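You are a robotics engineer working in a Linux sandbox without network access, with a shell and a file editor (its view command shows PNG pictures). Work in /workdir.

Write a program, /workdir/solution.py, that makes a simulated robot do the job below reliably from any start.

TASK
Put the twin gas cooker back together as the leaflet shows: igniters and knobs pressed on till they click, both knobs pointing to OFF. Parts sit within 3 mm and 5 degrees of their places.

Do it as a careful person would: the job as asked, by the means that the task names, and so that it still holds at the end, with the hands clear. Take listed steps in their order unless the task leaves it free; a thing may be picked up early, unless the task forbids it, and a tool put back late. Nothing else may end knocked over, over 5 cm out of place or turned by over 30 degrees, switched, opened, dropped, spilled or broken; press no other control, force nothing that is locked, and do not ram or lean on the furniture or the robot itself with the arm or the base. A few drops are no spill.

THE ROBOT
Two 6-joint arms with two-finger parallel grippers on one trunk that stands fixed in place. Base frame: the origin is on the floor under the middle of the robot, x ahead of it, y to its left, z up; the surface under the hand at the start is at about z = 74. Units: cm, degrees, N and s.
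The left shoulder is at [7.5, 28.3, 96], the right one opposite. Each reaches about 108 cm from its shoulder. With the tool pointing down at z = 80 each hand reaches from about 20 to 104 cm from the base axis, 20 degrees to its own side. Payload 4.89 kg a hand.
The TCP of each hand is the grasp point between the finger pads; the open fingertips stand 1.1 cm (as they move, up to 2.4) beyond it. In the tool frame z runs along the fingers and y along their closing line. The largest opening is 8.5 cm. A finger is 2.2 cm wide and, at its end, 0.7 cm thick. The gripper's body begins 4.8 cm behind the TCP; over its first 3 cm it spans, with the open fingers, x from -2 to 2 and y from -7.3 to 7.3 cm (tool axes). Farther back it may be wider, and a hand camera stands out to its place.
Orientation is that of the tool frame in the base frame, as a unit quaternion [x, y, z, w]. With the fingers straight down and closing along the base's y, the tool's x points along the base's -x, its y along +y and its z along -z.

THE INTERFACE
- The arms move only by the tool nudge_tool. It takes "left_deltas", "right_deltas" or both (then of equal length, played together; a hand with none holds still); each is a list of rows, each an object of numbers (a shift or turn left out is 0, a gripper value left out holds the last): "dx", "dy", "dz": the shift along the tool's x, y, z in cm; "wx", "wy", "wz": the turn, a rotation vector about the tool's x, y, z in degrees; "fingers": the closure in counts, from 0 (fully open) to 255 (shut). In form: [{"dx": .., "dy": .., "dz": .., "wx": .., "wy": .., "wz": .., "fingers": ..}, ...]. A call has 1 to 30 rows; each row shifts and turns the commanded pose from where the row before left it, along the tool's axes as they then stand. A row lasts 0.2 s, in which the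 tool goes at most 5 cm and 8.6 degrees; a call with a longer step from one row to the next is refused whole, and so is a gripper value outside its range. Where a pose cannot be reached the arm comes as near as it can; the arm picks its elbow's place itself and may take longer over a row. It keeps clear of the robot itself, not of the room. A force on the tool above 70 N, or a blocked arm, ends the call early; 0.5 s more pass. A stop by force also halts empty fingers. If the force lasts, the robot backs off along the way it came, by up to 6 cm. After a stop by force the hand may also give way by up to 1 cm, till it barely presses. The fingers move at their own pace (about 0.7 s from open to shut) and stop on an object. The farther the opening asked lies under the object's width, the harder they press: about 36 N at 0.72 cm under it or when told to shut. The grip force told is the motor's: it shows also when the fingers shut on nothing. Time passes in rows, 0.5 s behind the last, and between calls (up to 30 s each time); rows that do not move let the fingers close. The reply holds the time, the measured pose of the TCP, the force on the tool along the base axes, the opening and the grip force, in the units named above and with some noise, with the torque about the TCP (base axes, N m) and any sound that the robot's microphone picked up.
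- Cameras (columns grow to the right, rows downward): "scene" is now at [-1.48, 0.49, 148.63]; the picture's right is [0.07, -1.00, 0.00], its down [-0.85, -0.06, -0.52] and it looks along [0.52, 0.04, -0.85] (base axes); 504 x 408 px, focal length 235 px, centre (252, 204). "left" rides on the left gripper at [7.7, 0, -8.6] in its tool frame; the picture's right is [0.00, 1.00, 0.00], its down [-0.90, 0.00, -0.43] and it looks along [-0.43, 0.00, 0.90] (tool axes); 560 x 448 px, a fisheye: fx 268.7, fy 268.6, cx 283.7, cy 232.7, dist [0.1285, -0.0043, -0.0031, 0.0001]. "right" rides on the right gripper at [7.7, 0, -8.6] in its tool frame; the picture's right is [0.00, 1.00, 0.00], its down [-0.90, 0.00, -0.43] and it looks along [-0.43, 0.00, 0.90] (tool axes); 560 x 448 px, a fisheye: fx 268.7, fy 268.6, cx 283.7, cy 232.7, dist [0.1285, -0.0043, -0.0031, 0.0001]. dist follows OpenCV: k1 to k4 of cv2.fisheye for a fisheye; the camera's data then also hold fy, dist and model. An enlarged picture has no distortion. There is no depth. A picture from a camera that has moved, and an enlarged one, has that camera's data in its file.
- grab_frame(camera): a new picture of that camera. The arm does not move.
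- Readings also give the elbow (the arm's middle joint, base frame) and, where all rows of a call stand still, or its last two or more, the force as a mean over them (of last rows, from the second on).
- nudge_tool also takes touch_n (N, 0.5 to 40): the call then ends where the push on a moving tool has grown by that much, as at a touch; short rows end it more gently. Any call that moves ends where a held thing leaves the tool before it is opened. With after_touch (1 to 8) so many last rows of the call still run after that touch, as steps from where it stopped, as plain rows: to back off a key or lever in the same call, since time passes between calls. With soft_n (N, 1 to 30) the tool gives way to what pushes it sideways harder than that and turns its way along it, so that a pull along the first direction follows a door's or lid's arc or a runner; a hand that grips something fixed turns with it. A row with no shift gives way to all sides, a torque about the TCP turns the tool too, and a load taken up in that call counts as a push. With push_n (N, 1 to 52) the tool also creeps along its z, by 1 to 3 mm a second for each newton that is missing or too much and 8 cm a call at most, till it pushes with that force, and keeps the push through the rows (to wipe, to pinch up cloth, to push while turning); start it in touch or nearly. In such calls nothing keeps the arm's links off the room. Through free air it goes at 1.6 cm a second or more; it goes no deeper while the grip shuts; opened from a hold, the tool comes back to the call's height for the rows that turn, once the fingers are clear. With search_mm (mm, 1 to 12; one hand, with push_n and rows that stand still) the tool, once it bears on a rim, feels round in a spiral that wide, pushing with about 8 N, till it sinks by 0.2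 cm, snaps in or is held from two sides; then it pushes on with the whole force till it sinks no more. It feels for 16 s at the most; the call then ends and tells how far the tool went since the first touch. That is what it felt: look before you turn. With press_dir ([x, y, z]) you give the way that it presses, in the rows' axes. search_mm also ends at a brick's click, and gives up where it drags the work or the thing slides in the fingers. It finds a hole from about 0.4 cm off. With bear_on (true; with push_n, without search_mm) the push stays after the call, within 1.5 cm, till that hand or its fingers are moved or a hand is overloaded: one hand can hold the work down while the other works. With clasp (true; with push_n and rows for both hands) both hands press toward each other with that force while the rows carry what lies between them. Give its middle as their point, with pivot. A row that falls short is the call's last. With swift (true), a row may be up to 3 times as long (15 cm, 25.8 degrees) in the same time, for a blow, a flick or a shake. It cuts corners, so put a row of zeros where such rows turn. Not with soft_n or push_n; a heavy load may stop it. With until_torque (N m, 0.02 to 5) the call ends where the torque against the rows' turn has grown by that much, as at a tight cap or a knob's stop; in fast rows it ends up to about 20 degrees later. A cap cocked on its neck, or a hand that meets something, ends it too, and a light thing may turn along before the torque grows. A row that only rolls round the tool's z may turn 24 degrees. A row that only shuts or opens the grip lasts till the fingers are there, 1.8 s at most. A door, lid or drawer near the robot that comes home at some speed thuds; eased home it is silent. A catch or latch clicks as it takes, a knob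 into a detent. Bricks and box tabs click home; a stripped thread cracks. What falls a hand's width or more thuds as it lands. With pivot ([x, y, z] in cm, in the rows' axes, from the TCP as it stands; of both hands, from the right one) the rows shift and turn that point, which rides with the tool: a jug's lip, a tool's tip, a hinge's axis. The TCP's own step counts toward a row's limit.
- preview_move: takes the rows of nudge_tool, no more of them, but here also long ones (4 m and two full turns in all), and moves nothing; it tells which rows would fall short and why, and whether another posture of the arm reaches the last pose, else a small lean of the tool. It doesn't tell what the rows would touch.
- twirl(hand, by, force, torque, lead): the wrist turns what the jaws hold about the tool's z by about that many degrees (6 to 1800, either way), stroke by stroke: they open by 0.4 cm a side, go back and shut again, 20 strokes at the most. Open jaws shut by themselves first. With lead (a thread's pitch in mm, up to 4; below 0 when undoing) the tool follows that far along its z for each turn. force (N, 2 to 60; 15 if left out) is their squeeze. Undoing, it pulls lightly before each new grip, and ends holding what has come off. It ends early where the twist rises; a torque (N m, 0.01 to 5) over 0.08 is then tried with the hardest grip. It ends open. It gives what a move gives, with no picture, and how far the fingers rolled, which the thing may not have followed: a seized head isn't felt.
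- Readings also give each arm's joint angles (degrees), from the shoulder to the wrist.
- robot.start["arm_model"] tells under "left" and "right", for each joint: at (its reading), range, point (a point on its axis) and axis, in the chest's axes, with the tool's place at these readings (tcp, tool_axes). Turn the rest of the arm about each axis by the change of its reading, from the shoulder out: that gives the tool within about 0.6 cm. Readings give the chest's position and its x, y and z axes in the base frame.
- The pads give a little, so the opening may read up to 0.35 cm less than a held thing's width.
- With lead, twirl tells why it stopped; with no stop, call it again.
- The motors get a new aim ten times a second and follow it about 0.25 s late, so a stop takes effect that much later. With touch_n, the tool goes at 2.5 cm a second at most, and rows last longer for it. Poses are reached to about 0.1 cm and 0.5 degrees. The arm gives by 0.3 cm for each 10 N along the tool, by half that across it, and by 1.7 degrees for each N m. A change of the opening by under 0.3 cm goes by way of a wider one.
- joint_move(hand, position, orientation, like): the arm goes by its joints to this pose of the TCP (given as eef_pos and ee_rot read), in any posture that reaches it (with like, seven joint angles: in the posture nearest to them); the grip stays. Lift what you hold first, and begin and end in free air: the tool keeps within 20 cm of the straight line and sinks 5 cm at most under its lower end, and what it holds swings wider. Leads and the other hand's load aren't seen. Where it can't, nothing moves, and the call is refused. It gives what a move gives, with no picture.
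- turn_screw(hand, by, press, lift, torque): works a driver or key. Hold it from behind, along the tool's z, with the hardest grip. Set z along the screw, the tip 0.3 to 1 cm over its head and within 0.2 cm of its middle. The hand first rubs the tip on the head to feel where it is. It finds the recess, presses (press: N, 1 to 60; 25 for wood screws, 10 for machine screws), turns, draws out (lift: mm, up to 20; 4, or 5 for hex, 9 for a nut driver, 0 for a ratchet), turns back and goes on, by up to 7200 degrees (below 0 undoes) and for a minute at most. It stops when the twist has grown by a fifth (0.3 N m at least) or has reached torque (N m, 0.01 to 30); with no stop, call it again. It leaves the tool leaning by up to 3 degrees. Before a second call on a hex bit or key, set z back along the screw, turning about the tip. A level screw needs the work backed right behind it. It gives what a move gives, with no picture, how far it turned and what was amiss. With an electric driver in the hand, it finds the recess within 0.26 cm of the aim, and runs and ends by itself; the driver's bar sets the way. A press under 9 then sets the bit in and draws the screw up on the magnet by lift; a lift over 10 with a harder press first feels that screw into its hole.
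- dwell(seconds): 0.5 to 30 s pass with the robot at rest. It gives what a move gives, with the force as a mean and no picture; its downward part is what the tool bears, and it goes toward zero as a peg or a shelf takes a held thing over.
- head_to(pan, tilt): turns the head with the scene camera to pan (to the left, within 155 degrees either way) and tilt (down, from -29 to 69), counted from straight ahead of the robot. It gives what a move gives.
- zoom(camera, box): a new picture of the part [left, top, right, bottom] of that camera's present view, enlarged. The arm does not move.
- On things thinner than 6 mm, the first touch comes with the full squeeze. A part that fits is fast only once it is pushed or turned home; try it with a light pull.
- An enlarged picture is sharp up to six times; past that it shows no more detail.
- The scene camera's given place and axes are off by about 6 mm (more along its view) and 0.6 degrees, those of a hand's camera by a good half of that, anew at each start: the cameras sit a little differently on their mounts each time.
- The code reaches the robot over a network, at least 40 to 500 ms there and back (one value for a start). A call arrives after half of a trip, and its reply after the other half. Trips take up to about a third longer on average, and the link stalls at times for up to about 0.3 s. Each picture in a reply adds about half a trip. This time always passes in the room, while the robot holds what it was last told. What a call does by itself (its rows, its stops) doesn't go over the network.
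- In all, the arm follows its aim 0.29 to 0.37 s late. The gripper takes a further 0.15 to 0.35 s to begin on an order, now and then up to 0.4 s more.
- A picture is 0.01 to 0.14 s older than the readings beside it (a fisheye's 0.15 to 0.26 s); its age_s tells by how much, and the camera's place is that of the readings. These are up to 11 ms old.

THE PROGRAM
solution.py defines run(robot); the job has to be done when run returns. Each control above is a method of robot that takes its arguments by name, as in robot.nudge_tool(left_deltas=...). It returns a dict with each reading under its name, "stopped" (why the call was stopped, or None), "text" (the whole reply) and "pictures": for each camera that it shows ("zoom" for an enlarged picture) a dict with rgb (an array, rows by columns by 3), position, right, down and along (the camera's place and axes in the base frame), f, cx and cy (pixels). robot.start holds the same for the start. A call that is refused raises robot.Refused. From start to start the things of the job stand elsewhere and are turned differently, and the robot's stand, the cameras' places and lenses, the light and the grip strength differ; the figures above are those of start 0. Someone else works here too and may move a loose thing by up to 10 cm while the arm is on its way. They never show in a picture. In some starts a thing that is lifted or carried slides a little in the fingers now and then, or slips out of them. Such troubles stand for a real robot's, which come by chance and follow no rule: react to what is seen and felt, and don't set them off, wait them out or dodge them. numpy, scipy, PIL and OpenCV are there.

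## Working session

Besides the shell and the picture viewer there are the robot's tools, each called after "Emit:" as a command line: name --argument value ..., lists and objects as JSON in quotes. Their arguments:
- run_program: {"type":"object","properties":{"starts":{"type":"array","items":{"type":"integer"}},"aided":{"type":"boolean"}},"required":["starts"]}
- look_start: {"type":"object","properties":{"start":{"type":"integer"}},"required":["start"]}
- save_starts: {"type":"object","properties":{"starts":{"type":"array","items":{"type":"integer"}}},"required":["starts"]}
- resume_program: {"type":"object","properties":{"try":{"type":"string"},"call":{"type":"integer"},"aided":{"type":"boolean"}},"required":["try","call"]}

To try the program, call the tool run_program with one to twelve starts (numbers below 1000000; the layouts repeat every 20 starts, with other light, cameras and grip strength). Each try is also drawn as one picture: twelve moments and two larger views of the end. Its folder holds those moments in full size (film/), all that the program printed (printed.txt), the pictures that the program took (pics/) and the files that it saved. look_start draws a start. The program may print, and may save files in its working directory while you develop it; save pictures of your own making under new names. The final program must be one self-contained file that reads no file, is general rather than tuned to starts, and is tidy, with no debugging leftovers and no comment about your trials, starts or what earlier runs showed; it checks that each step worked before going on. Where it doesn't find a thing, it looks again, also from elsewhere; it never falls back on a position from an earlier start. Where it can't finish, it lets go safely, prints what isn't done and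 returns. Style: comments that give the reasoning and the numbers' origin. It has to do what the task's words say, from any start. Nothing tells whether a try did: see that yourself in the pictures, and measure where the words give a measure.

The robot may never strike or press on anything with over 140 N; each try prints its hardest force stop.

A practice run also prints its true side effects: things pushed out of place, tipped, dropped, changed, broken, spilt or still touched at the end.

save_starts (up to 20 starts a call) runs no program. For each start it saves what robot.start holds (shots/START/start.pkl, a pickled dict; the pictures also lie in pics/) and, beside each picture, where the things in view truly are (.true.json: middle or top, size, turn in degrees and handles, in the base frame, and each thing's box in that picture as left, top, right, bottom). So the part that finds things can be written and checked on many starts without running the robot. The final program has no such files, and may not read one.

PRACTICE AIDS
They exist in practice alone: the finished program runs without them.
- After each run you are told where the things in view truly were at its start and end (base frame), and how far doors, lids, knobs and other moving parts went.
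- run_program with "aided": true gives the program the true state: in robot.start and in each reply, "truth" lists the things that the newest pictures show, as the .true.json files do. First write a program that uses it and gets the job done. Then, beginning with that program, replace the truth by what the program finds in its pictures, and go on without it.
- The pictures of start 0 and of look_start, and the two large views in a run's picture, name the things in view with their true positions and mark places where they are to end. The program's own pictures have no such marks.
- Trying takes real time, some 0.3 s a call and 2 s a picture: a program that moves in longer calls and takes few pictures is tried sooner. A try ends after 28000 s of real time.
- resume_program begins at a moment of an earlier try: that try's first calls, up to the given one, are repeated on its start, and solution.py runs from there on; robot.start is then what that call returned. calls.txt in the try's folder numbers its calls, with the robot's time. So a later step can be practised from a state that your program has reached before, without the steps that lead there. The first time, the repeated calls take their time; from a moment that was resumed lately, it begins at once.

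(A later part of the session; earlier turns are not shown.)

```bash
cd /workdir; cat src/s3_see* src/s4_arm*
```

```text
# ---------------------------------------------------------------- pictures


class View:
    """A picture with its camera's pose and, for a hand camera, the hand's pose and opening."""

    def __init__(self, picture, camera, tool=None, width=None):
        self.rgb = picture['rgb'].astype(np.float32)
        self.camera, self.tool, self.width = camera, tool, width
        self.f = np.array([picture['f'], picture.get('fy', picture['f'])])
        self.centre = np.array([picture['cx'], picture['cy']]) - 0.5  # counted from pixel middles
        self.dist = picture.get('dist')
        self.zoom = max(1.0, (self.f[0] / 270) ** 0.5)  # edges are wider in an enlarged picture
        self.gradients, self.explained = {}, np.zeros(self.rgb.shape[:2], np.uint8)
        # Shares of the three channels hardly change with the light. The green table's red lies 0.1
        # of their sum under its green (0.04 in glare), that of steel and black paint 0.02 over it.
        red, green, blue = np.moveaxis(self.rgb, -1, 0)
        total = red + green + blue + 15
        self.redness, yellow = (red - green) / total, (green - blue) / total
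        table = self.redness < -0.03
        grey = (self.redness > -0.045) & (self.redness < 0.09) & (yellow < 0.1)
        # Brightness is judged against the table's. Black paint has up to 0.8 of it in glare, cast
        # metal 1.0 or more, and steel in shade 0.6. A close picture may show too little table.
        blind = table.mean() < 0.2
        light = total / np.median(total[table | blind])
        masks = {'table': table, 'not dark': table | blind | (light > 0.55), 'grey': grey,
                 'pale': grey & (blind | (light > 0.7)), 'dark': grey & (blind | (light < 1.1)),
                 'brass': (self.redness > -0.02) & (yellow > 0.06),
                 'red': (self.redness > 0.1) & (yellow < 0.13)}
        self.colours = {name: mask.astype(np.float32) for name, mask in masks.items()}

    def pixels(self, q):
        """Where points, given in the camera's frame, lie in the picture."""
        if self.dist is None:
            return q[..., :2] / np.maximum(q[..., 2:], 1e-3) * self.f + self.centre
        r = np.hypot(q[..., 0], q[..., 1]) + 1e-9
        angle = np.arctan2(r, q[..., 2])
        bent = angle * np.polyval([*self.dist[::-1], 1], angle * angle)
        return q[..., :2] * (bent / r)[..., None] * self.f + self.centre

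    def project(self, points):
        return self.pixels(self.camera.inv()(points))

    def shows(self, points, others=()):
        """Which points are in the picture and hidden by neither the hand nor the other things."""
        px = self.project(points)
        seen = np.all((px > 2) & (px < np.array(self.rgb.shape[1::-1]) - 3), -1)
        if self.tool is not None:
            back = self.tool.inv()
            seen &= ~behind_boxes(back(points), back(self.camera.p), gripper_boxes(self.width))
        rays = unit(points - self.camera.p)
        for shape, pose in others:
            way = pose.p - self.camera.p
            if (rays @ way).max(initial=0) ** 2 > way @ way - shape.extent ** 2:  # a ray comes near
                back = pose.inv()
                seen &= ~shape.hides(back(points), back(self.camera.p))
        return seen

    def outline(self, shape, pose, others=()):
        """The shape's edge points that show here, three pixels apart, with their directions (both
        in its own frame), and what share of its outline that is."""
        eye = pose.inv()(self.camera.p)
        points, along = shape.outline(eye, 3 * np.linalg.norm(eye) / self.f[0])
        seen = self.shows(pose(points), others)
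        return points[seen], along[seen], seen.sum() / max(len(seen), 1)

    def without(self, things):
        """A copy in which the edges of known things no longer count."""
        view = copy(self)
        view.gradients, view.explained = {}, self.explained.copy()
        for shape, pose in things:
            eye = pose.inv()(self.camera.p)
            points = pose(shape.outline(eye, np.linalg.norm(eye) / self.f[0], most=1000)[0])
            for x, y in self.project(points[self.shows(points, things)]):
                cv2.circle(view.explained, (round(x), round(y)), 2, 1, -1)
        return view

    def coloured(self, colour, points):
        """The share of the points (along the last axis but one) that have the colour."""
        return sample(self.colours[colour], self.project(points)).mean((-1, -2))

    def edge(self, px, normal, blur):
        """The squared gradient at the pixels: what runs across an edge with that normal less what
        runs along it, and all of it. The root of the brightness evens out light and shade."""
        if blur not in self.gradients:
            image = cv2.GaussianBlur(np.sqrt(self.rgb + 4), (0, 0), blur)
            x, y = (cv2.Sobel(image, cv2.CV_32F, *way, scale=1 / 8) for way in ((1, 0), (0, 1)))
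            a, b, total = (g.sum(2) for g in (x * x - y * y, 2 * x * y, x * x + y * y))
            self.gradients[blur] = np.dstack([a, b, total])
            self.gradients[blur][self.explained > 0, :2] = 0
        a, b, total = np.moveaxis(sample(self.gradients[blur], px), -1, 0)
        x, y = np.moveaxis(normal, -1, 0)
        return a * (x * x - y * y) + b * 2 * x * y, total

    def nearest_edges(self, px, normal, reach):
        """How far along its normal each pixel's edge lies, within reach, and how steep it is."""
        steps = np.arange(-reach - 0.5, reach + 0.51, 0.5)
        across, _ = self.edge(px[:, None] + steps[:, None] * normal[:, None], normal[:, None],
                              0.7 * self.zoom)
        steep = np.sqrt(np.maximum(across, 0))
        before, here, after = steep[:, :-2], steep[:, 1:-1], steep[:, 2:]
        worth = (here >= before) * (here > after) * here * np.exp(-1.4 * (steps[1:-1] / reach) ** 2)
        best = np.arange(len(px)), worth.argmax(1)
        a, b, c = before[best], here[best], after[best]
        fraction = 0.25 * (a - c) / np.minimum(a - 2 * b + c, -1e-9)  # the top of a parabola
        found = worth[best] > 0
        return (steps[1:-1][best[1]] + fraction) * found, b * found


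def sample(image, px):
    """The image's channels at the pixels. OpenCV wants these laid out as a picture."""
    flat = px.reshape(-1, 2).astype(np.float32)
    block = np.resize(flat, (-(-len(flat) // 256), 256, 2))
    out = cv2.remap(image, block, None, cv2.INTER_LINEAR, borderMode=cv2.BORDER_REPLICATE)
    return out.reshape(block.size // 2, -1)[:len(flat)].reshape(*px.shape[:-1], -1)


def normals(px, ahead):
    return unit(ahead - px)[..., ::-1] * (-1, 1)


def likeness(shape, pose, views, shifts=np.zeros((1, 3)), others=(), blur=1.0):
    """How well the views show the shape at the pose, for each shift of it: 1 if all of its outline
    lies on edges that run its way, about 0 by chance. Near views count most."""
    total, weights, most = np.zeros(len(shifts)), 1e-9, 0
    for view in views:
        points, along, share = view.outline(shape, pose, others)
        if len(points) < 8:
            continue
        some = np.linspace(0, len(points) - 1, min(len(points), 120)).astype(int)
        points, ahead = pose(points[some]), pose(points[some] + 0.01 * along[some])
        normal = normals(view.project(points), view.project(ahead))
        across, steep = view.edge(view.project(points + shifts[:, None]), normal, blur * view.zoom)
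        grain = 0.004 / (blur * view.zoom) ** 2  # fainter gradients are the camera's noise
        score = (across / (steep + grain)).mean(1)
        if shape.colour:  # glare and shade may take the colour out of most spots
            spots = pose(shape.spots)
            spots = spots[view.shows(spots, others)]
            if len(spots):
                score *= np.minimum(3 * view.coloured(shape.colour, spots + shifts[:, None]), 1)
        weight = share / np.sum((view.camera.p - pose.p) ** 2)
        total, weights, most = total + weight * score, weights + weight, max(most, share)
    return total / weights * min(2.5 * most, 1)


def best(found):
    """Pairs of a score and a pose, the highest score first."""
    return sorted(found, key=lambda item: -item[0])


def search(shape, poses, views, shifts, others=(), blur=1.0, peaks=1):
    """Each of the poses at its best shift, or at its best few, with the likeness there."""
    found = []
    for pose in poses:
        scores = likeness(shape, pose, views, shifts, others, blur)
        for _ in range(peaks):
            shift = shifts[scores.argmax()]
            found.append((scores.max(), Pose(pose.p + shift, pose.R)))
            scores[np.linalg.norm(shifts - shift, axis=1) < 0.25] = -1
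    return best(found)


def refine(shape, pose, views, spread, others=(), about=(0, 0, 0), reaches=(4, 3, 2, 1.5)):
    """Draws the outline onto the nearest edges by least squares, within ever fewer pixels.

    `spread` says how far the pose may be off along and about its own axes; six more numbers say
    the same of the camera on its mount. Returns the better pose and the mount's error."""
    spread = np.r_[spread, np.zeros(12 - len(spread))]
    free, change = np.flatnonzero(spread), np.zeros(12)
    stiffness = spread[free] ** -2.0

    def project(view, change, points):
        camera = view.camera.changed(change[6:])
        return view.pixels((camera.inv() @ pose.changed(change[:6], about))(points))

    for reach in reaches:
        slopes, gaps, trust = [np.zeros((0, len(free)))], [[]], [[]]
        for view in views:
            points, along, _ = view.outline(shape, pose.changed(change[:6], about), others)
            if len(points):
                px = project(view, change, points)
                normal = normals(px, project(view, change, points + 0.01 * along))
                gap, steep = view.nearest_edges(px, normal, reach * view.zoom)
                moved = [project(view, change + 0.01 * np.eye(12)[i], points) - px for i in free]
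                slopes.append((100 * np.array(moved) * normal).sum(-1).T / view.zoom)
                gaps.append(gap / view.zoom)
                trust.append(steep ** 2 / (steep ** 2 + (0.12 / view.zoom) ** 2))
        slopes, gaps, trust = np.vstack(slopes), np.concatenate(gaps), np.concatenate(trust)
        step = np.zeros(len(free))
        for scale in reach * np.array([0.6, 0.4, 0.3, 0.3]):  # stray edges lose their say
            # Neighbouring points err together, so each counts as if good to two pixels only.
            weight = trust / (1 + ((gaps - slopes @ step) / scale) ** 2) ** 2 / 4
            step = np.linalg.solve((slopes.T * weight) @ slopes + np.diag(stiffness),
                                   (slopes.T * weight) @ gaps - stiffness * change[free])
        change[free] += step
    return pose.changed(change[:6], about), change[6:]


def settle(kind, pose, views, spread, others=(), about=(0, 0, 0)):
    """The exact pose of a part that is known to within a few pixels, with its likeness."""
    if kind is KNOB:
        turns = [pose.turned(z=angle) for angle in range(-90, 90, 10)]
        pose = search(kind.shape, turns, views, grid(0.15, 0.3, 0.3), others)[0][1]
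        ends = [(x, 0, 2.6) for x in (0.5, 0.85, 1.2)]
        lead = [sample(view.redness, view.project(end(ends))).mean()
                for view in views for end in (pose, pose.turned(z=180))]
        if sum(lead[::2]) > sum(lead[1::2]):  # the pointer is at the whiter end of the bar
            pose = pose.turned(z=180)
        spread = (*spread[:5], 5)
    pose, _ = refine(kind.shape, pose, views, spread, others, about)
    return likeness(kind.shape, pose, views, others=others)[0], pose


def align(cooker, views):
    """A first estimate of the cooker's pose and of the camera's shift on its mount. A shift of the
    cooker is the same in all views, while the camera's turns with the hand; each view tells the
    difference of the two, across its line of sight."""
    rows, seen = [np.diag([0.1, 0.1, 0.3, 0.3, 0.3, 0.3])], [np.zeros(6)]  # both are small
    for view in views:
        shift = search(COOKER, [cooker], [view], grid(0.15, 3, 3), blur=2)[0][1].p - cooker.p
        sight = unit(cooker.p - view.camera.p)
        across = np.eye(3) - np.outer(sight, sight)
        rows.append(across @ np.c_[np.eye(3), -view.camera.R])
        seen.append(across @ shift)
    shifts = np.linalg.lstsq(np.vstack(rows), np.concatenate(seen), rcond=None)[0]
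    return Pose(cooker.p + shifts[:3], cooker.R), np.r_[shifts[3:], 0, 0, 0]


def nearest(views, point, count=2):
    return sorted(views, key=lambda view: np.linalg.norm((view.camera.p - point)[:2]))[:count]


# ---------------------------------------------------------------- the arms


class Setback(Exception):
    """A step went wrong in a way that looking again may mend; a part may have been lost in it."""

    def __init__(self, text, lost=None):
        super().__init__(text)
        self.lost = lost


class Arm:
    """An arm with its hand and camera. `held` is the kind of part in the fingers, if any, and
    `grasp` is that part's pose in the tool frame."""

    def __init__(self, robot, name):
        self.robot, self.name, self.reply = robot, name, robot.start
        self.aim, self.landings = self.tool, 1  # the commanded pose, and how well it is known
        self.held, self.grasp = None, Pose()
        self.clicked = False
        self.strength = 0.0  # the grip force
        self.mount = np.zeros(6)  # how far the camera sits off its given place
        self.fisheye = View(robot.start['pictures'][name], Pose())
        model = robot.start['arm_model'][name]
        self.base = np.array(model['point'][0][:2]) + robot.start['chest position'][:2]
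        self.side = np.sign(self.base[1])
        # The wrist stands this far to one side of the plane in which the arm bends.
        self.offset = (np.array(model['tcp']) - model['point'][0]) @ model['axis'][1]

    def reading(self, key):
        return self.reply[f'{self.name}_{key}']

    @property
    def tool(self):
        return Pose(self.reading('eef_pos'), Rotation.from_quat(self.reading('ee_rot')).as_matrix())

    @property
    def width(self):
        return self.reading('width')

    @property
    def load(self):
        """The pose of what is held, or the tool's own if the hand is empty."""
        return self.tool @ self.grasp

    def call(self, control, **arguments):
        """Uses a control and listens: a catch snaps as it takes, and pops if it comes undone."""
        reply = control(**arguments)
        for sound in re.findall(r'\b(snap|pop)\b', reply['text']):
            self.clicked = sound == 'snap'
        return reply

    def adjust(self, change, views):
        """Corrects the camera's place on its mount, also for the views already taken."""
        self.mount = self.mount + change
        for view in views:
            view.camera = (view.tool @ LENS).changed(self.mount)

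    def look(self, at=None):
        """A picture from the hand; given a point, one enlarged three times round it."""
        camera = (self.tool @ LENS).changed(self.mount)
        if at is None:
            reply = self.call(self.robot.grab_frame, camera=self.name)
        else:
            size = np.array(self.fisheye.rgb.shape[1::-1])
            x, y = map(int, np.clip(self.fisheye.pixels(camera.inv()(at)), 90, size - 90))
            box = [x - 90, y - 90, x + 90, y + 90]
            reply = self.call(self.robot.zoom, camera=self.name, box=box)
        picture = reply['pictures'][self.name if at is None else 'zoom']
        dev_picture(self, picture, reply)  #DEV
        return View(picture, camera, self.tool, self.width)

    def look_at(self, kind, pose):
        """The wide parts fill the plain picture; the small ones are enlarged."""
        return self.look(None if kind.wall else pose(kind.middle))

    def azimuth(self, tool):
        d = tool.back(WRIST).p[:2] - self.base
        aside = np.arcsin(np.clip(self.offset / np.linalg.norm(d), -1, 1))
        return np.degrees(np.arctan2(d[1], d[0]) - aside)

    def roll(self, tool):
        """The last joint's angle at a tool pose; it has 175 degrees either way."""
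        return wrap(heading(tool.R) - self.azimuth(tool))

    def stretch(self, tool):
        """How far the wrist is from the arm's base."""
        return np.linalg.norm(tool.back(WRIST).p[:2] - self.base)

    def reaches(self, tool):
        """A quick test: the folded and the stretched arm's reach, less a margin."""
        return 28.5 < self.stretch(tool) < 89 and abs(self.roll(tool)) < 168

    def can_follow(self, tools):
        """The robot's own test, which also knows its body and the other arm."""
        rows = self.rows(self.path(tools, Pose(), 1000, 60))
        return 'fall short' not in self.robot.preview_move(**{f'{self.name}_deltas': rows})['text']

    def rows(self, poses):
        steps = [a.inv() @ b for a, b in zip([self.aim] + poses, poses)]
        return [dict(zip(('dx', 'dy', 'dz', 'wx', 'wy', 'wz'), map(float, [*s.p, *rotvec(s.R)])))
                for s in steps]

    def path(self, goals, grasp, pace, twist=8.4):
        """Tool poses, at most `pace` cm and `twist` degrees apart, that take the frame `grasp`
        through the goals on straight lines."""
        poses, a = [], self.aim
        for goal in goals:
            b = goal @ grasp.inv()
            # The wrist has to turn the way that keeps it off its stop, which may be the longer one.
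            spin = self.roll(b) + self.azimuth(b) - self.roll(a) - self.azimuth(a)
            start, end = a @ grasp, Pose(goal.p, turn(z=-spin) @ goal.R)
            angle = abs(spin) + np.linalg.norm(rotvec(start.R.T @ end.R))
            length = np.linalg.norm(end.p - start.p) + np.radians(angle) * np.linalg.norm(grasp.p)
            # Easing in and out makes the middle rows 1.4 times as long as the mean.
            count = int(np.ceil(1.4 * max(length / pace, angle / twist, 0.01)))
            for t in np.arange(1, count + 1) / count:
                t -= 0.06 * np.sin(2 * np.pi * t)
                frame = blend(start, end, t)
                poses.append(Pose(frame.p, turn(z=spin * t) @ frame.R) @ grasp.inv())
            a = b
        return poses

    def send(self, rows, **options):
        """Plays rows; tells whether they all ran."""
        self.reply = self.call(self.robot.nudge_tool, **{f'{self.name}_deltas': rows}, **options)
        dev_call(self, options)  #DEV
        whole = not self.reply['stopped'] and 'out of reach' not in self.reply['text']
        if not whole or 'push_n' in options or 'soft_n' in options:
            self.aim, self.landings = self.tool, 0
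        if self.held and (self.width < 0.1 or 'left the tool' in str(self.reply['stopped'])):
            part, self.held, self.grasp = Part(self.held, self.load), None, Pose()
            raise Setback(f'the {part.kind.name} slipped out of the fingers', part)
        return whole

    def move(self, *goals, pace=4.8, opening=None, **options):
        """Takes the load through the goals; tells whether it got there."""
        poses = self.path(goals, self.grasp, pace)
        poses += poses[-1:] * 2  # at rest for a moment, since a picture is up to 0.26 s old
        for first in range(0, len(poses), 30):
            some = poses[first:first + 30]
            rows = self.rows(some)
            if opening is not None and first == 0:
                rows[0]['fingers'] = closure(opening)
            if not self.send(rows, **options):
                return False
            self.aim = some[-1]
        # Rows add to the commanded pose, which no reading shows. Each move lands about 0.5 mm
        # from it, at random, so a running mean of the landings knows it better than the last one.
        self.landings = min(self.landings + 1, 4)
        self.aim = blend(self.aim, self.tool, 1 / self.landings)
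        return True

    def set_fingers(self, opening):
        self.send([{'fingers': closure(opening)}])

    def press(self, force, rows=4, **options):
        """Pushes straight down."""
        self.send([{'dz': 0.0}] * rows, push_n=force, press_dir=[-float(c) for c in self.tool.R[2]],
                  **options)

    def let_go(self, opening):
        self.held, self.grasp = None, Pose()
        self.set_fingers(opening)


def closure(width):
    """The closure for an opening: 255 counts span the 8.5 cm."""
    return int(np.clip(round(255 - 30 * width), 0, 255))
```

```bash
cd /workdir; cat src/s5_world*; cat dev/devlog.py
```

```text
# ---------------------------------------------------------------- what stands on the table

SURE = 0.45  # a thing's likeness is 0.6 to 0.95 in its true place; clutter seldom reaches this


class Relief:
    """A height map of the known things, on which a fallen part of some kind can be laid."""

    def __init__(self, world, kind):
        self.kind, self.table = kind, world.table
        self.step = 0.5 if kind.wall else 0.25
        self.size = int(320 / self.step)  # wide enough for all that the arms reach
        self.heights = np.full(self.size ** 2, self.table, np.float32)
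        for shape, pose in world.things():
            points = pose(shape.points(0.7 * self.step))
            np.maximum.at(self.heights, self.cells(points + 160), points[:, 2])
        # The map fattens things by a cell; what is left after thinning them is surely solid.
        self.solid = cv2.erode(self.heights.reshape(self.size, -1), np.ones((3, 3))).ravel()
        # Turns so close that the rim moves by half a centimetre from one to the next. The guard
        # is the same either way up, and a pan on its face couldn't be taken anyway.
        angle = 5 if kind.wall else 10
        self.turns = tilts(angle, 90 if kind.wall else 180)
        axes = self.turns[:, :, 2]
        self.neighbours = axes @ axes.T > np.cos(np.radians(1.6 * angle))
        self.body, self.undersides = kind.shape.points(0.7 * self.step), []
        for R in self.turns:
            points = (self.body[np.argsort(self.body @ R[2])] - kind.middle) @ R.T
            cells, lowest = np.unique(self.cells(points), return_index=True)
            self.undersides.append((cells, points[lowest, 2].astype(np.float32)))

    def cells(self, points):
        return np.round(points[:, :2] / self.step).astype(int) @ (self.size, 1)

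    def sunk(self, pose):
        """How deep the part would stick in other things."""
        points = pose(self.body)
        return (self.solid[self.cells(points + 160)] - points[:, 2]).max()

    def rests(self, square, reach):
        """The ways in which the part can lie with its middle over a square, as poses, each with its
        shifts. It lies still where no slightly different turn would bring its middle lower."""
        middles = grid(self.step, reach, reach) + square
        under = self.cells(middles + 160)[:, None]
        heights = np.array([(self.heights[under + cells] - depths).max(1)
                            for cells, depths in self.undersides])
        for R, z, neighbours in zip(self.turns, heights, self.neighbours):
            still = (z < heights[neighbours].min(0) + 0.03) & (z < self.table + 20)
            if still.any():
                places = np.c_[middles[still, :2], z[still]]
                yield Pose(places.mean(0) - R @ self.kind.middle, R), places - places.mean(0)


class World:
    """Where the cooker, the leaflet and the parts are. A part is loose, seated, or lost since it
    was last seen. A seat is a kind and a side: 1 for the left burner and -1 for the right."""

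    def __init__(self, cooker, leaflet):
        self.cooker, self.leaflet = cooker, leaflet
        self.loose, self.seated, self.lost = [], [], []
        self.views = []  # of the last look round

    @property
    def table(self):
        return self.cooker.p[2] - COOKER_HEIGHT

    def seat(self, kind, side):
        return self.cooker @ Pose(np.multiply(kind.seat, (1, side, 1)))

    def empty_seats(self):
        return [(kind, side) for kind in ORDER for side in (-1, 1)
                if (kind, side) not in self.seated]

    def in_seat(self, pose, kind, side, slack=0.3):
        """Within the task's 3 mm and 5 degrees."""
        off = self.seat(kind, side).inv() @ pose
        return (np.hypot(*off.p[:2]) < slack and abs(off.p[2]) < 0.3 and tilt(off.R) < 4
                and (kind is not KNOB or abs(heading(off.R)) < 5))

    def stands(self, part):
        """Upright on the table."""
        return abs(part.pose.p[2] - self.table) < 0.4 and tilt(part.pose.R) < 5

    def enter(self, part, slack=0.3):
        """Books a part that has been seen from near as seated or as loose."""
        seats = [seat for seat in self.empty_seats()
                 if seat[0] is part.kind and self.in_seat(part.pose, *seat, slack)]
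        if seats and (part.clicked or not part.kind.clicks):
            self.seated += seats
        else:
            self.loose.append(Part(part.kind, part.pose))

    def lose(self, part):
        self.loose = [other for other in self.loose if other is not part]
        self.lost.append(part)

    def fixtures(self, but=None):
        """The leaflet, the cooker and the seated parts, each as a shape and a pose."""
        return [(LEAFLET, self.leaflet), (COOKER, self.cooker)] + [
            (seat[0].shape, self.seat(*seat)) for seat in self.seated if seat != but]

    def things(self, but=None):
        return self.fixtures(but) + [(p.kind.shape, p.pose) for p in self.loose if p is not but]

    def clearance(self, points, but=None):
        return min(shape.distance(pose.inv()(points)) for shape, pose in self.things(but))

    def green(self, points):
        """The largest share of the points that one of the views shows as bare table."""
        shown = [(view, view.shows(points, self.fixtures()[:2])) for view in self.views]
        return max((view.coloured('table', points[seen]) * seen.mean()
                    for view, seen in shown if seen.any()), default=0)

    def free_spots(self, part):
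        """Places of bare table with room for the part and the fingers, the nearest first."""
        radius, origin = part.kind.radius, np.r_[part.pose.p[:2], self.table]
        disc = np.vstack([circle(r, count=24) for r in np.linspace(1, radius + 3, 5)])
        for shift in sorted(grid(4, 48, 48), key=np.linalg.norm)[int(self.stands(part)):]:
            points = origin + shift + disc
            beside = points[np.linalg.norm(points - origin, axis=1) > radius + 1]
            if self.clearance(points, part) > 0.8 and self.green(beside) > 0.85:
                yield Pose(origin + shift)

    # ---- following what is known

    def follow_cooker(self, views, others=()):
        """The cooker stands loose, so it is sought again wherever it seems to have left."""
        tubes = [(kind.seat[0], side * kind.seat[1], *tube[2:4], *np.add(tube[4:], kind.seat[2]))
                 for kind, side in self.seated for tube in kind.shape.tubes]
        body = Shape(COOKER.tubes + tubes, COOKER.rims, COOKER.lines, COOKER.boxes)
        before = likeness(body, self.cooker, views, others=others)[0]
        angles, shifts, blur = ((-1, 0, 1), grid(0.12, 0.6, 0.6), 1) if before > 0.6 else (
            range(-16, 17, 2), grid(0.4, 12, 12), 2)
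        turned = [self.cooker.turned(z=angle) for angle in angles]
        pose = search(body, turned, views, shifts, others, blur)[0][1]
        pose, _ = refine(body, pose, views, (0.5, 0.5, 0, 0, 0, 1.5), others)
        after = likeness(body, pose, views, others=others)[0]
        shift = np.linalg.norm(pose(circle(11)) - self.cooker(circle(11)), axis=1).max()
        dev(f'cooker {before:.2f} -> {after:.2f} shift {shift:.2f}')  #DEV
        if shift > 0.2 and after > max(before + 0.12, 0.6):  # else the first measure is better
            self.cooker = pose
            dev(f'COOKER MOVED {shift:.2f}', True)  #DEV

    def locate(self, kind, pose, views, reach, others):
        """A part within reach of the pose: its likeness and its pose. One picture tells height and
        tilt poorly, so these are only changed if that fits clearly better."""
        rough = search(kind.shape, [pose], views, grid(0.1, reach, reach), others, peaks=4)
        as_it_was = best(settle(kind, pose, views, (0.3, 0.3, 0, 0, 0), others)
                         for _, pose in rough)[0]
        pose = as_it_was[1]
        cocked = [pose.turned(*angle * way[:2], about=kind.radius * way[[1, 0, 2]] * (1, -1, 0))
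                  for way in circle(1, count=8) for angle in (3, 6, 10)]  # raised on one side
        pose = search(kind.shape, [pose, *cocked], views, grid(0.1, 0.4, 0.4), others, 1.5)[0][1]
        freely = settle(kind, pose, views, (0.3, 0.3, 0.2, 3, 3), others)
        return freely if freely[0] > as_it_was[0] + 0.08 else as_it_was

    def has_left(self, kind, pose, but):
        """Whether the views show the part's place, and the part isn't right in it."""
        views, others = nearest(self.views, pose.p), self.things(but)
        if max(view.outline(kind.shape, pose, others)[2] for view in views) < 0.4:
            return False
        score, seen = self.locate(kind, pose, views, 0.5, others)
        off = pose.inv() @ seen
        dev(f'check {kind.name} {score:.2f} {off.p.round(2)} {tilt(off.R):.1f}')  #DEV
        return score < SURE or np.linalg.norm(off.p) > 0.4 or tilt(off.R) > 4

    def check_loose(self):
        for part in [part for part in self.loose if self.has_left(part.kind, part.pose, part)]:
            dev(f'LEFT {part.kind.name}', True)  #DEV
            self.lose(part)

    def check_seats(self):
        """Takes back the seats whose parts have left them, as far as these lie open to view."""
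        def covered(kind, side):
            above = ORDER[ORDER.index(kind) + 1:-1] if kind is not IGNITER else [GUARD]
            return any((other, side) in self.seated for other in above
                       if (kind, other) != (CAP, GUARD))

        for seat in [seat for seat in self.seated
                     if not covered(*seat) and self.has_left(seat[0], self.seat(*seat), seat)]:
            dev(f'UNSEATED {seat[0].name} {seat[1]}', True)  #DEV
            self.seated.remove(seat)
            self.lose(Part(seat[0], self.seat(*seat), clicked=True))

    # ---- finding what is not

    def squares(self, side):
        """The middles of squares that cover the table, the part of it under the cooker included."""
        middles = grid(side, 40, 75) + (self.cooker.p[0] - 5, self.cooker.p[1], self.table)
        return [p for p in middles if self.green(p + circle(10)) > 0.2
                or np.linalg.norm(p - self.cooker.p) < 20]

    def find_parts(self):
        """Searches for all the parts as they stand at first: upright on the table."""
        def has_room(kind, pose):
            return all(apart(pose, p.pose) > 0.8 * (kind.radius + p.kind.radius) for p in self.loose)

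        self.loose, self.lost = [], []
        squares, others = self.squares(5), self.fixtures()
        # Those with a colour of their own come first, as the plainer ones also fit over them.
        for kind in (KNOB, RING, PAN, CAP, BASE, GUARD, IGNITER):
            rough = best(search(kind.shape, [Pose(p)], nearest(self.views, p), grid(0.35, 2.5, 2.5),
                                others, 1.2)[0] for p in squares)
            rough = [pose for _, pose in rough if has_room(kind, pose)][:10]
            wanted = 2
            for score, pose in best(settle(kind, pose, nearest(self.views, pose.p),
                                           (0.5, 0.5, 0, 0, 0), others) for pose in rough):
                if (wanted and score > SURE and has_room(kind, pose)
                        and self.green(pose(circle(kind.radius + 1.2))) > 0.3):
                    self.loose.append(Part(kind, pose))
                    wanted -= 1
                    dev(f'found {kind.name} {score:.2f} {pose.p.round(1)}')  #DEV
            self.lost += [Part(kind, self.cooker) for _ in range(wanted)]

    def sightings(self, kind, squares, views):
        """The likeliest poses of a part that may lie any way up, and on anything, in the squares."""
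        relief, others, rough = Relief(self, kind), self.things(), []
        fresh = [view.without(others) for view in views]
        blur = 2.5 if kind.wall else 1.5
        for square in squares:
            some = nearest(fresh, square, 3)
            ways = best((likeness(kind.shape, pose, some[:1], shifts, blur=blur).max(), (pose, shifts))
                        for pose, shifts in relief.rests(square, 2))
            found = best(search(kind.shape, [pose], some, shifts, others, blur)[0]
                         for _, (pose, shifts) in ways[:max(8, 100 // len(squares))])
            rough += found[:max(2, 12 // len(squares))]
        found = [self.polish(kind, pose, nearest(fresh, pose.p, 3), others)
                 for _, pose in best(rough)[:12]]
        found = [(score - max(relief.sunk(pose) - 0.25, 0), pose) for score, pose in found]
        # The map is too coarse to let a part sink into its seat.
        seats = [self.seat(*seat) for seat in self.empty_seats() if seat[0] is kind]
        return best(found + [self.polish(kind, seat, nearest(views, seat.p, 3), others) for seat in seats
                             if any(apart(seat, Pose(square)) < 3 for square in squares)])

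    def polish(self, kind, pose, views, others):
        """The exact pose of a fallen part. Lying level is believed unless a tilt fits better."""
        angle, reach = (2.5, 0.45) if kind.wall else (5, 0.3)
        turned = [pose.turned(*angle * way[:2], about=kind.middle) for way in grid(1, 1, 1)]
        rough = search(kind.shape, turned, views, grid(0.15, reach, reach, 0.45), others)[:3]
        found = [settle(kind, near, views, (0.2, 0.2, 0.2, angle, angle), others, kind.middle)
                 for _, near in rough]
        if tilt(pose.R) < 1:
            score, level = self.locate(kind, pose, views, 0.5, others)
            found.append((score + 0.03, level))
        return best(found)[0]



# ---- DEV
import json, inspect, time
from PIL import Image
np.set_printoptions(precision=2, suppress=True, linewidth=200)
_log = open('log.txt', 'w'); _n = [0]; _calls = [0]
def dev(text, loud=False):
    print(text, file=_log, flush=True)
    if loud: print(text)
def dev_call(arm, arguments):
    L = arm.reply; h = arm.name
    extra = [l[:150] for l in L['text'].split('\n') if not l.startswith(('left_', 'right_', 'left joints', 'right joints', 'chest', 'head', 'time_s', 'stopped', 'stops so far'))]
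    who = [f.function for f in inspect.stack(0)[2:7] if f.function not in ('send', 'call', '_inject')]
    opts = {k: v for k, v in arguments.items() if 'deltas' not in k and k != 'press_dir'}
    print('   ', '/'.join(who[:2][::-1]), h[0], 't', L['time_s'], L[h + '_eef_pos'], 'y%.0f t%.1f' % (heading(arm.tool.R), 180 - tilt(arm.tool.R)), 'F', L[h + '_contact_force'], 'T', L[h + '_torque'], 'w', L[h + '_width'], opts or '', (L['stopped'] or '')[:70], extra or '', file=_log, flush=True)
    if L['stopped'] and not arguments: print('stop', who[:2], L['stopped'][:90])
def dev_picture(arm, p, reply):
    if 'truth' in reply: arm.reply['truth'] = reply['truth']
    who = [f.function for f in inspect.stack(0)[2:7] if f.function not in ('look_at', '_look2', 'views_from')][0]
    _n[0] += 1; name = '%03d_%s_%s' % (_n[0], who, arm.held.name.split()[1] if arm.held else '')
    Image.fromarray(p['rgb']).save(name + '.png')
    d = {k: (np.asarray(v).tolist() if k != 'model' else v) for k, v in p.items() if k != 'rgb'}
    d.update({arm.name + '_pos': arm.reading('eef_pos'), arm.name + '_rot': arm.reading('ee_rot'), 'hand': arm.name, 'width': arm.width, 'truth': arm.reply.get('truth'), 'mount': arm.mount.tolist(), 'load': [arm.load.p.tolist(), arm.load.R.tolist()]})
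    json.dump(d, open(name + '.json', 'w')); print('    pic', name, file=_log)
    for t in arm.reply.get('truth') or []:
        if t['name'] == 'cooker body': _ck[0] = t
    _truth.append(arm.reply.get('truth') or [])
_ck = [None]; _truth = []
def dev_cooker(arm, c):
    b = _ck[0]
    if not b: return ''
    R = turn(z=b['yaw'] + 90); return 'err %s %.1f' % ((c.p - np.array([*b['centre'][:2], 79]) - R @ (2, 0, 0)).round(2), heading(c.R) - heading(R))
def dev_part(arm, kind, pose):
    ts = [t for T in (_truth[-3:] if isinstance(arm, list) else [arm.reply.get('truth') or []]) for t in T if t['name'] == kind.name]
    if not ts: return ''
    c = pose([0, 0, kind.height / 2]); t = min(ts, key=lambda t: np.linalg.norm(t['centre'] - c))
    return 'err %s tilt %.1f/%d%s z %s' % ((c - t['centre']).round(2), tilt(pose.R), t['tilt'], ' yaw %.0f' % wrap(heading(pose.R) - t['yaw'] - 90) if kind is KNOB else '', t['foot_top_z'])
def dev_found(job):
    w = job.world; T = [t for ts in _truth[-4:] for t in ts]
    if w.lost: dev('MISSING %s' % [p.kind.name for p in w.lost], True)
    for p in w.loose:
        e = min([np.linalg.norm(p.pose.p[:2] - t['centre'][:2]) for t in T if t['name'] == p.kind.name], default=0)
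        if e > .7: dev('FALSE %s %s %.1f' % (p.kind.name, p.pose.p.round(1), e), True)
ATTEMPTS = 6
# ---- deliberate drops
DROPS = 4
_send, _review, _views_of = Arm.send, Job.review, Job.views_of
_inj = {}
def _inject(arm, rows, **options):
    who = [f.function for f in inspect.stack(0)[1:4]]
    if DROPS and arm.held and who == ['move', 'travel', 'insert'] and len(rows) > 8:
        if not _inj:
            rng = np.random.default_rng(int(arm.strength * 1000 + arm.robot.start['pictures']['scene']['rgb'].sum()))
            _inj.update(rng=rng, todo=[ORDER[i] for i in rng.choice(7, DROPS, p=np.array([1.3, 1, 1, 1, 1, .6, 1.1]) / 7)])
        if arm.held in _inj['todo'] and _inj['rng'].random() < .7:
            _inj['todo'].remove(arm.held)
            k = int(len(rows) * _inj['rng'].uniform(.3, .75)); rows = [dict(r) for r in rows[:k + 4]]
            rows[k]['fingers'] = closure(arm.width + 1.2); kind, grasp = arm.held, arm.grasp
            dev(f'DROP {kind.name} row {k}', True)
            arm.held = None; _send(arm, rows, **options); arm.aim = arm.tool; arm.held = kind
            return _send(arm, [{'fingers': 255}])
    return _send(arm, rows, **options)
Arm.send = _inject
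_fails = [0]
def _review2(job):
    t = time.process_time(); _review(job); dev(f'review took {time.process_time() - t:.0f} s')
    _fails[0] = _fails[0] + 1 if job.world.lost else 0
    if job.world.lost: dev('STILL LOST %s' % [(p.kind.name, {(*t['centre'], t['tilt']) for T in _truth[-12:] for t in T if t['name'] == p.kind.name}) for p in job.world.lost], True)
    if _fails[0] >= 1: raise job.robot.Refused('dev stop')
Job.review = _review2
_look = Arm.look
def _look2(arm, at=None):
    f = inspect.stack(0)[2]
    v = _look(arm, at)
    if f.function == 'views_of' and f.frame.f_locals['distance'] < 22: _look(arm, f.frame.f_locals['point'])
    return v
Arm.look = _look2
```

```bash
cd /workdir; sed -n 1,300p src/s6_job*
```

```text
# ---------------------------------------------------------------- the job

TABLE = 74.0  # as told; the hand cameras then measure it
ATTEMPTS = 10  # for each seat
# Where the hands look over the table from, in the cooker's frame, each on its own side.
LOOKOUTS = [[(-1, 36, 31)], [(-22, 22, 22), (-22, 48, 24)], [(8, 44, 22), (-26, 0, 22)]]
# Angles between the fingers and a part's axis, for a part that can't be taken straight.
SLANTS = (0, 25, -25, 45, -45, 70, -70, 95, -95, 120, -120, 135, -135)


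@dataclass
class Plan:
    """An arm, the part's pose in its tool frame and its width between the pads, how far it is
    leaned on the way, and its frame at both ends."""
    arm: Arm
    grasp: Pose
    width: float
    lean: float
    source: Pose = None
    target: Pose = None

    def tool(self, pose, lean=0):
        return leaned(pose, self.grasp, lean) @ self.grasp.inv()


def grasps(kind, slant):
    """The tool's poses on a part, with the width between the pads. Aslant, the pads hold it near
    one of their corners, which would else dip under it."""
    for side in (1, -1) if kind.wall else (0,):
        if slant:
            height, width = kind.waist
            waist = Pose((0, side * kind.wall, height), turn(y=slant) @ DOWN)
            for corner in (0.75, -0.75):
                yield waist @ Pose((corner, 0, 0.3 - tip_depth(width))), width
        else:
            for flip in (0, 180) if kind is KNOB else (0,):
                yield Pose((0, side * kind.wall, kind.tips + tip_depth(kind.grip)),
                           turn(z=flip) @ DOWN), kind.grip


def spun(poses):
    return [pose.turned(z=yaw) for pose in poses for yaw in range(-180, 180, 15)]


def tipped(kind, pose, slant):
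    """A part set down as nearly upright as a tool at that slant to it can get. Beyond 48 degrees
    from the vertical the hand's camera would meet the table."""
    new = pose.turned(y=np.clip(slant, -48, 48) - slant)
    return new.raised(pose.p[2] - new(kind.shape.points(3))[:, 2].min())


def leaned(pose, grasp, angle, on_table=False):
    """A pan lifted on its pinched side, while the far side rests on the guard's rim or the table."""
    side = np.sign(grasp.inv().p[1])
    new = pose.turned(x=side * angle, about=np.array([0, -6.5 * side, 0.7]))
    far = [(0, -6.3 * side, 0), (0, -8 * side, 0.7)]  # the corners of its foot and of its floor
    return new.raised(pose(far)[:, 2].min() - new(far)[:, 2].min()) if on_table else new


def leaning(pose, grasp):
    """How far a pan's pinched side is lifted."""
    return np.degrees(np.arcsin(pose.R[2, 1])) * np.sign(grasp.inv().p[1])


def aimed(point, distance, R):
    """The tool pose, turned by R from straight down, whose camera looks at the point."""
    return Pose(point - R @ DOWN @ LENS([0, 0, distance]), R @ DOWN)


def hover(kind):
    """The lift that brings the fingertips 3.5 cm over the part, where the camera sees all of it."""
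    return kind.height - kind.tips + 3.5


class Job:
    def __init__(self, robot):
        self.robot = robot
        self.arms = [Arm(robot, 'left'), Arm(robot, 'right')]
        self.world = None

    # ---- looking

    def find_cooker(self):
        """Finds the cooker to about 2 cm with the head camera, and the leaflet behind it."""
        picture = self.robot.start['pictures']['scene']
        for pan, nod in ((0, 45), (25, 50), (-25, 50), (0, 60)):
            axes = np.array([picture[axis] for axis in ('right', 'down', 'along')]).T
            views = [View(picture, Pose(picture['position'], axes))]
            poses = [Pose((60, 0, TABLE + COOKER_HEIGHT), turn(z=a)) for a in range(-24, 25, 3)]
            score, cooker = search(COOKER, poses, views, grid(0.8, 28, 36), blur=1.2)[0]
            if score > 0.55:
                behind = cooker @ Pose((20, 0, -COOKER_HEIGHT))
                poses = [behind.turned(z=a) for a in range(-12, 13, 3)]
                score, leaflet = search(LEAFLET_FACE, poses, views, grid(0.8, 10, 20),
                                        [(COOKER, cooker)], 1.2)[0]
                if score < SURE:  # unseen, it is taken to stand as near as it can
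                    leaflet = cooker @ Pose((11, 0, -COOKER_HEIGHT))
                self.world = World(cooker, leaflet)
                return
            self.robot.head_to(pan=pan, tilt=nod)
            picture = self.robot.grab_frame(camera='scene')['pictures']['scene']
        raise Setback('the cooker is nowhere to be seen')

    def lookout(self, arm, x, y, z):
        return Pose(self.world.cooker([x, y * arm.side, z]), turn(y=10) @ DOWN)

    def over_cooker(self, distance, yaw=0, roll=0, y=0):
        """The tool pose whose camera looks at the cooker, between its burners and its spindles."""
        cooker = self.world.cooker
        return aimed(cooker([-6, y, 0]), distance, cooker.R @ turn(z=yaw) @ turn(x=roll))

    def views_from(self, arm, poses, most=None):
        """Pictures from those of the poses that the arm can take."""
        views = []
        for pose in poses:
            if (len(views) != most and arm.reaches(pose)
                    and self.world.clearance(pose(hand_points(8.5))) > 3):
                self.park(self.other(arm))
                if arm.can_follow([pose]):
                    self.travel(arm, pose, opening=8.5)
                    views.append(arm.look())
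        return views

    def views_of(self, point, distance):
        """Three pictures of a point from different sides. Near its base an arm has to lean out."""
        turns = [turn(y=pitch) @ turn(z=yaw) for pitch in (0, 30) for yaw in (-70, 0, 70, 140, -140)]
        poses, views = [aimed(point, distance, R) for R in turns], []
        for arm in sorted(self.arms, key=lambda arm: -arm.side * point[1]):
            views += self.views_from(arm, poses, 3 - len(views))
        return views

    def look_round(self, places):
        """Adds views of the table from the places; the first of all also show the burners."""
        world, first = self.world, not self.world.views
        for arm in self.arms:
            poses = [self.lookout(arm, *place) for place in places]
            world.views += self.views_from(arm, poses + first * [self.over_cooker(27, y=9 * arm.side)])

    def calibrate(self):
        """Measures the cooker, and how each hand camera sits on its mount, from the same pictures.
        Turning the hand tells the two apart, and rolling it to the sides gives the height."""
        world, cookers = self.world, []
        spread = (0.5, 0.5, 0.3, 0, 0, 1.5, 0.25, 0.25, 0.45, 0.3, 0.3, 0.3)  # the mounts' as told
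        for arm in self.arms:
            arm.mount = np.zeros(6)
            poses = [self.over_cooker(22, yaw, roll) for yaw in (-70, 70) for roll in (-25, 25)]
            views = self.views_from(arm, [self.over_cooker(30), *poses[:2], self.over_cooker(19),
                                          *poses[2:], self.lookout(arm, *LOOKOUTS[0][0])])
            turned = [world.cooker.turned(z=a) for a in range(-3, 4)]
            cooker = search(COOKER, turned, views[:1], grid(0.25, 10, 10), blur=1.5)[0][1]
            cooker, change = align(cooker, views)
            arm.adjust(change, views)
            # The plain marks can be drawn in from afar; the rings' close rims would be mixed up.
            for shape, reaches in ((MARKS, (10, 8, 6, 4, 3, 2, 2)), (COOKER, (2, 1.5, 1.5))):
                cooker, change = refine(shape, cooker, views, spread, reaches=reaches)
                arm.adjust(change, views)
            dev(f'cal {arm.name} n={len(views)} {likeness(COOKER, cooker, views)[0]:.2f} mount {arm.mount.round(2)} {dev_cooker(arm, cooker)}')  #DEV
            if len(views) < 3 or likeness(COOKER, cooker, views)[0] < 0.75:  # a true fit has 0.9
                raise Setback(f'the {arm.name} camera could not be set right on the cooker')
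            cookers.append(cooker)
        if apart(*cookers) > 0.3:
            raise Setback('the two hands see the cooker in different places')
        cooker = blend(*cookers, 0.5)
        world.leaflet = cooker @ world.cooker.inv() @ world.leaflet  # the head's error is common
        world.cooker = cooker

    def survey(self):
        """Finds the parts on the table, looking from more places while some are missing."""
        for places in LOOKOUTS:
            self.look_round(places)
            self.world.find_parts()
            dev_found(self)  #DEV
            if not self.world.lost:
                return

    def review(self):
        """Checks that everything is where it should be, and seeks what isn't."""
        world = self.world
        world.views = []
        self.look_round(LOOKOUTS[0])
        world.follow_cooker(world.views)
        world.check_loose()
        for _ in range(2):  # a lost part may hide a seat, and a seated one may have been knocked out
            for part in sorted(world.lost, key=lambda part: -part.kind.radius):
                self.seek(part)
            if world.lost:
                return
            world.check_seats()

    def seek(self, lost):
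        """Looks for a part round where it was lost, then all over the table. What seems to be it
        is believed only after a close look from three sides."""
        world, kind = self.world, lost.kind
        views = self.views_of(np.r_[lost.middle[:2], world.cooker.p[2]], 30)
        for reach in (16, np.inf):  # it slips up to 12 cm before the arm stops, or is moved by 10
            if reach > 16 and len(world.views) <= 4:
                self.look_round(LOOKOUTS[1] + LOOKOUTS[2])
            disc = np.vstack([circle(r) for r in np.arange(0.5, kind.radius + 3)])
            squares = [p for p in world.squares(4)
                       if apart(Pose(p), lost.pose) < reach and world.green(p + disc) < 0.99]
            tried = []
            for score, pose in world.sightings(kind, squares, views + world.views):
                middle = pose(kind.middle)
                if score > 0.3 and len(tried) < 3 and all(apart(pose, old) > 2 for old in tried):
                    tried.append(pose)
                    dev(f'sighted {kind.name} {score:.2f} {middle.round(1)} {dev_part(self.arms, kind, pose)}', True)  #DEV
                    near = self.views_of(middle, 17 + 1.2 * kind.radius)
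                    score, pose = world.sightings(kind, [middle], near)[0]
                    dev(f'inspected {kind.name} {score:.2f} n={len(near)} {pose(kind.middle).round(1)} {dev_part(self.arms, kind, pose)}', True)  #DEV
                    if score > SURE:
                        world.lost.remove(lost)
                        return world.enter(Part(kind, pose, lost.clicked))

    def study_grasp(self, arm):
        """Sees how the part really sits in the fingers."""
        kind, pose, others = arm.held, arm.load, self.world.fixtures()
        views = [arm.look_at(kind, pose)]
        pinch = arm.grasp.inv()([0, 0, tip_depth(kind.grip) - 0.6])
        if kind.wall:  # it may sag from the pads, and swing and twist between them
            angles = product((-4, -2, 0, 2, 4), (-6, -3, 0, 3, 6), (-4, -2, 0, 2, 4))
            poses = [pose.turned(*three, about=pinch) for three in angles]
            shifts, spread = grid(0.15, 0, 0, 0.45), (0.05, 0.05, 0.15, 2, 2, 2)
        else:  # the pads centre it along their closing line, and it slides mostly down
            poses, shifts = [pose], grid(0.08, 0, 0.24, 0.8)
            spread = (0.06, 0.06, 0.15, 0.3, 1.5, 2 if kind is KNOB else 0)
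        rough = search(kind.shape, poses, views, shifts @ arm.tool.R.T, others)[:5]
        poses = [refine(kind.shape, pose, views, spread, others, pinch)[0] for _, pose in rough]
        score, pose = search(kind.shape, poses, views, np.zeros((1, 3)), others)[0]
        dev(f'grasp {kind.name} {score:.2f} change {(arm.load.inv() @ pose).p.round(2)} {rotvec(arm.load.R.T @ pose.R).round(1)} {dev_part(arm, kind, pose)}')  #DEV
        if score > SURE:
            arm.grasp = arm.tool.inv() @ pose

    # ---- moving

    def other(self, arm):
        return self.arms[arm is self.arms[0]]

    def travel(self, arm, goal, **options):
        """Up, across and down, no higher than need be: what slips then falls the least."""
        world, start = self.world, arm.aim @ arm.grasp
        body = arm.grasp.inv()(hand_points(max(arm.width, options.get('opening', 0))))
        if arm.held:
            body = np.vstack([body, arm.held.shape.points(3)])
        stops = [start, goal]
        ends = world.cooker.inv()([start.p, goal.p])
        if ends[:, 0].max() > 3 and apart(start, goal) > 8:  # pass in front of the leaflet
            stops[1:1] = [Pose(world.cooker([min(x, 1), y, z]), pose.R)
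                          for (x, y, z), pose in zip(ends, stops)]
        for z in world.table + np.arange(2, 45, 0.5):
            route = [pose.raised(max(z - pose.p[2], 0)) for pose in stops]
            swept = [blend(a, b, t)(body) for a, b in zip(route, route[1:])
                     for t in np.linspace(0, 1, 2 + int(np.abs(a(body) - b(body)).max()))]
            if world.clearance(np.vstack(swept)) > (2.5 if arm.held is PAN else 1.2):
                break
        pace = 2.5 if arm.held is PAN else 3.5 if arm.held else 4.8
        if not arm.move(*route, goal, pace=pace, **options):
            raise Setback(f'the {arm.name} arm was held up on its way')

    def park(self, arm):
        """High beside the arm's own shoulder, out of the other's way and view."""
        goal = Pose([*arm.base + (39, 10 * arm.side), self.world.table + 32], DOWN)
        if np.linalg.norm(arm.aim.p - goal.p) > 3:
            self.travel(arm, goal)

    # ---- planning

    def plan(self, part, targets, slants=(0,), carry=True):
        """The arm and grasp with the most room and the easiest reach at both ends, or None."""
        kind, plans = part.kind, []
        for arm, slant in product(self.arms, slants):
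            # Level, the pan's 3.9 N on a 7.8 cm lever would prise the fingers open. They hold
            # about 0.8 N cm for each newton of grip, so it is leaned till the lever is that short.
            lean = np.degrees(np.arccos(min(0.8 * arm.strength / (3.9 * kind.wall), 1))
                              ) if kind is PAN and carry else 0
            by_bar = kind is KNOB and not slant  # all else is round, and can be taken at any yaw
            for tool, width in grasps(kind, slant):
                plan = Plan(arm, tool.inv(), width, lean)
                sources = self.stances(part, plan, [part.pose] if by_bar else spun([part.pose]), 1.6)
                if sources:
                    goals = [tipped(kind, pose, slant)
                             for pose in (targets if by_bar and slants == (0,) else spun(targets))]
                    plans += [(a + b - lean / 100 - tilt(goal.R) / 40,
                               replace(plan, source=source, target=goal)) for (a, source), (b, goal)
                              in product(sources, self.stances(part, plan, goals, 0.9))]
        for _, plan in islice(best(plans), 40):
            self.park(self.other(plan.arm))
            start, end = plan.tool(plan.source, plan.lean), plan.tool(plan.target, plan.lean)
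            grip, release = plan.tool(plan.source), plan.tool(plan.target)
            if plan.arm.can_follow([grip.back(8), grip, start, start.raised(12), end.raised(5), end,
                                    release, release.back(6)]):
                return plan
        return None

    def stances(self, part, plan, frames, opening):
        """The four best of the frames at which the hand can hold the part, each with its merit."""
        arm, hand, found = plan.arm, hand_points(plan.width + opening), []
        for frame in frames:
            tools = [plan.tool(frame, lean) for lean in sorted({0, plan.lean})]
            slope = 180 - tilt(tools[0].R)
            points = np.vstack([tool(hand) for tool in tools])
```

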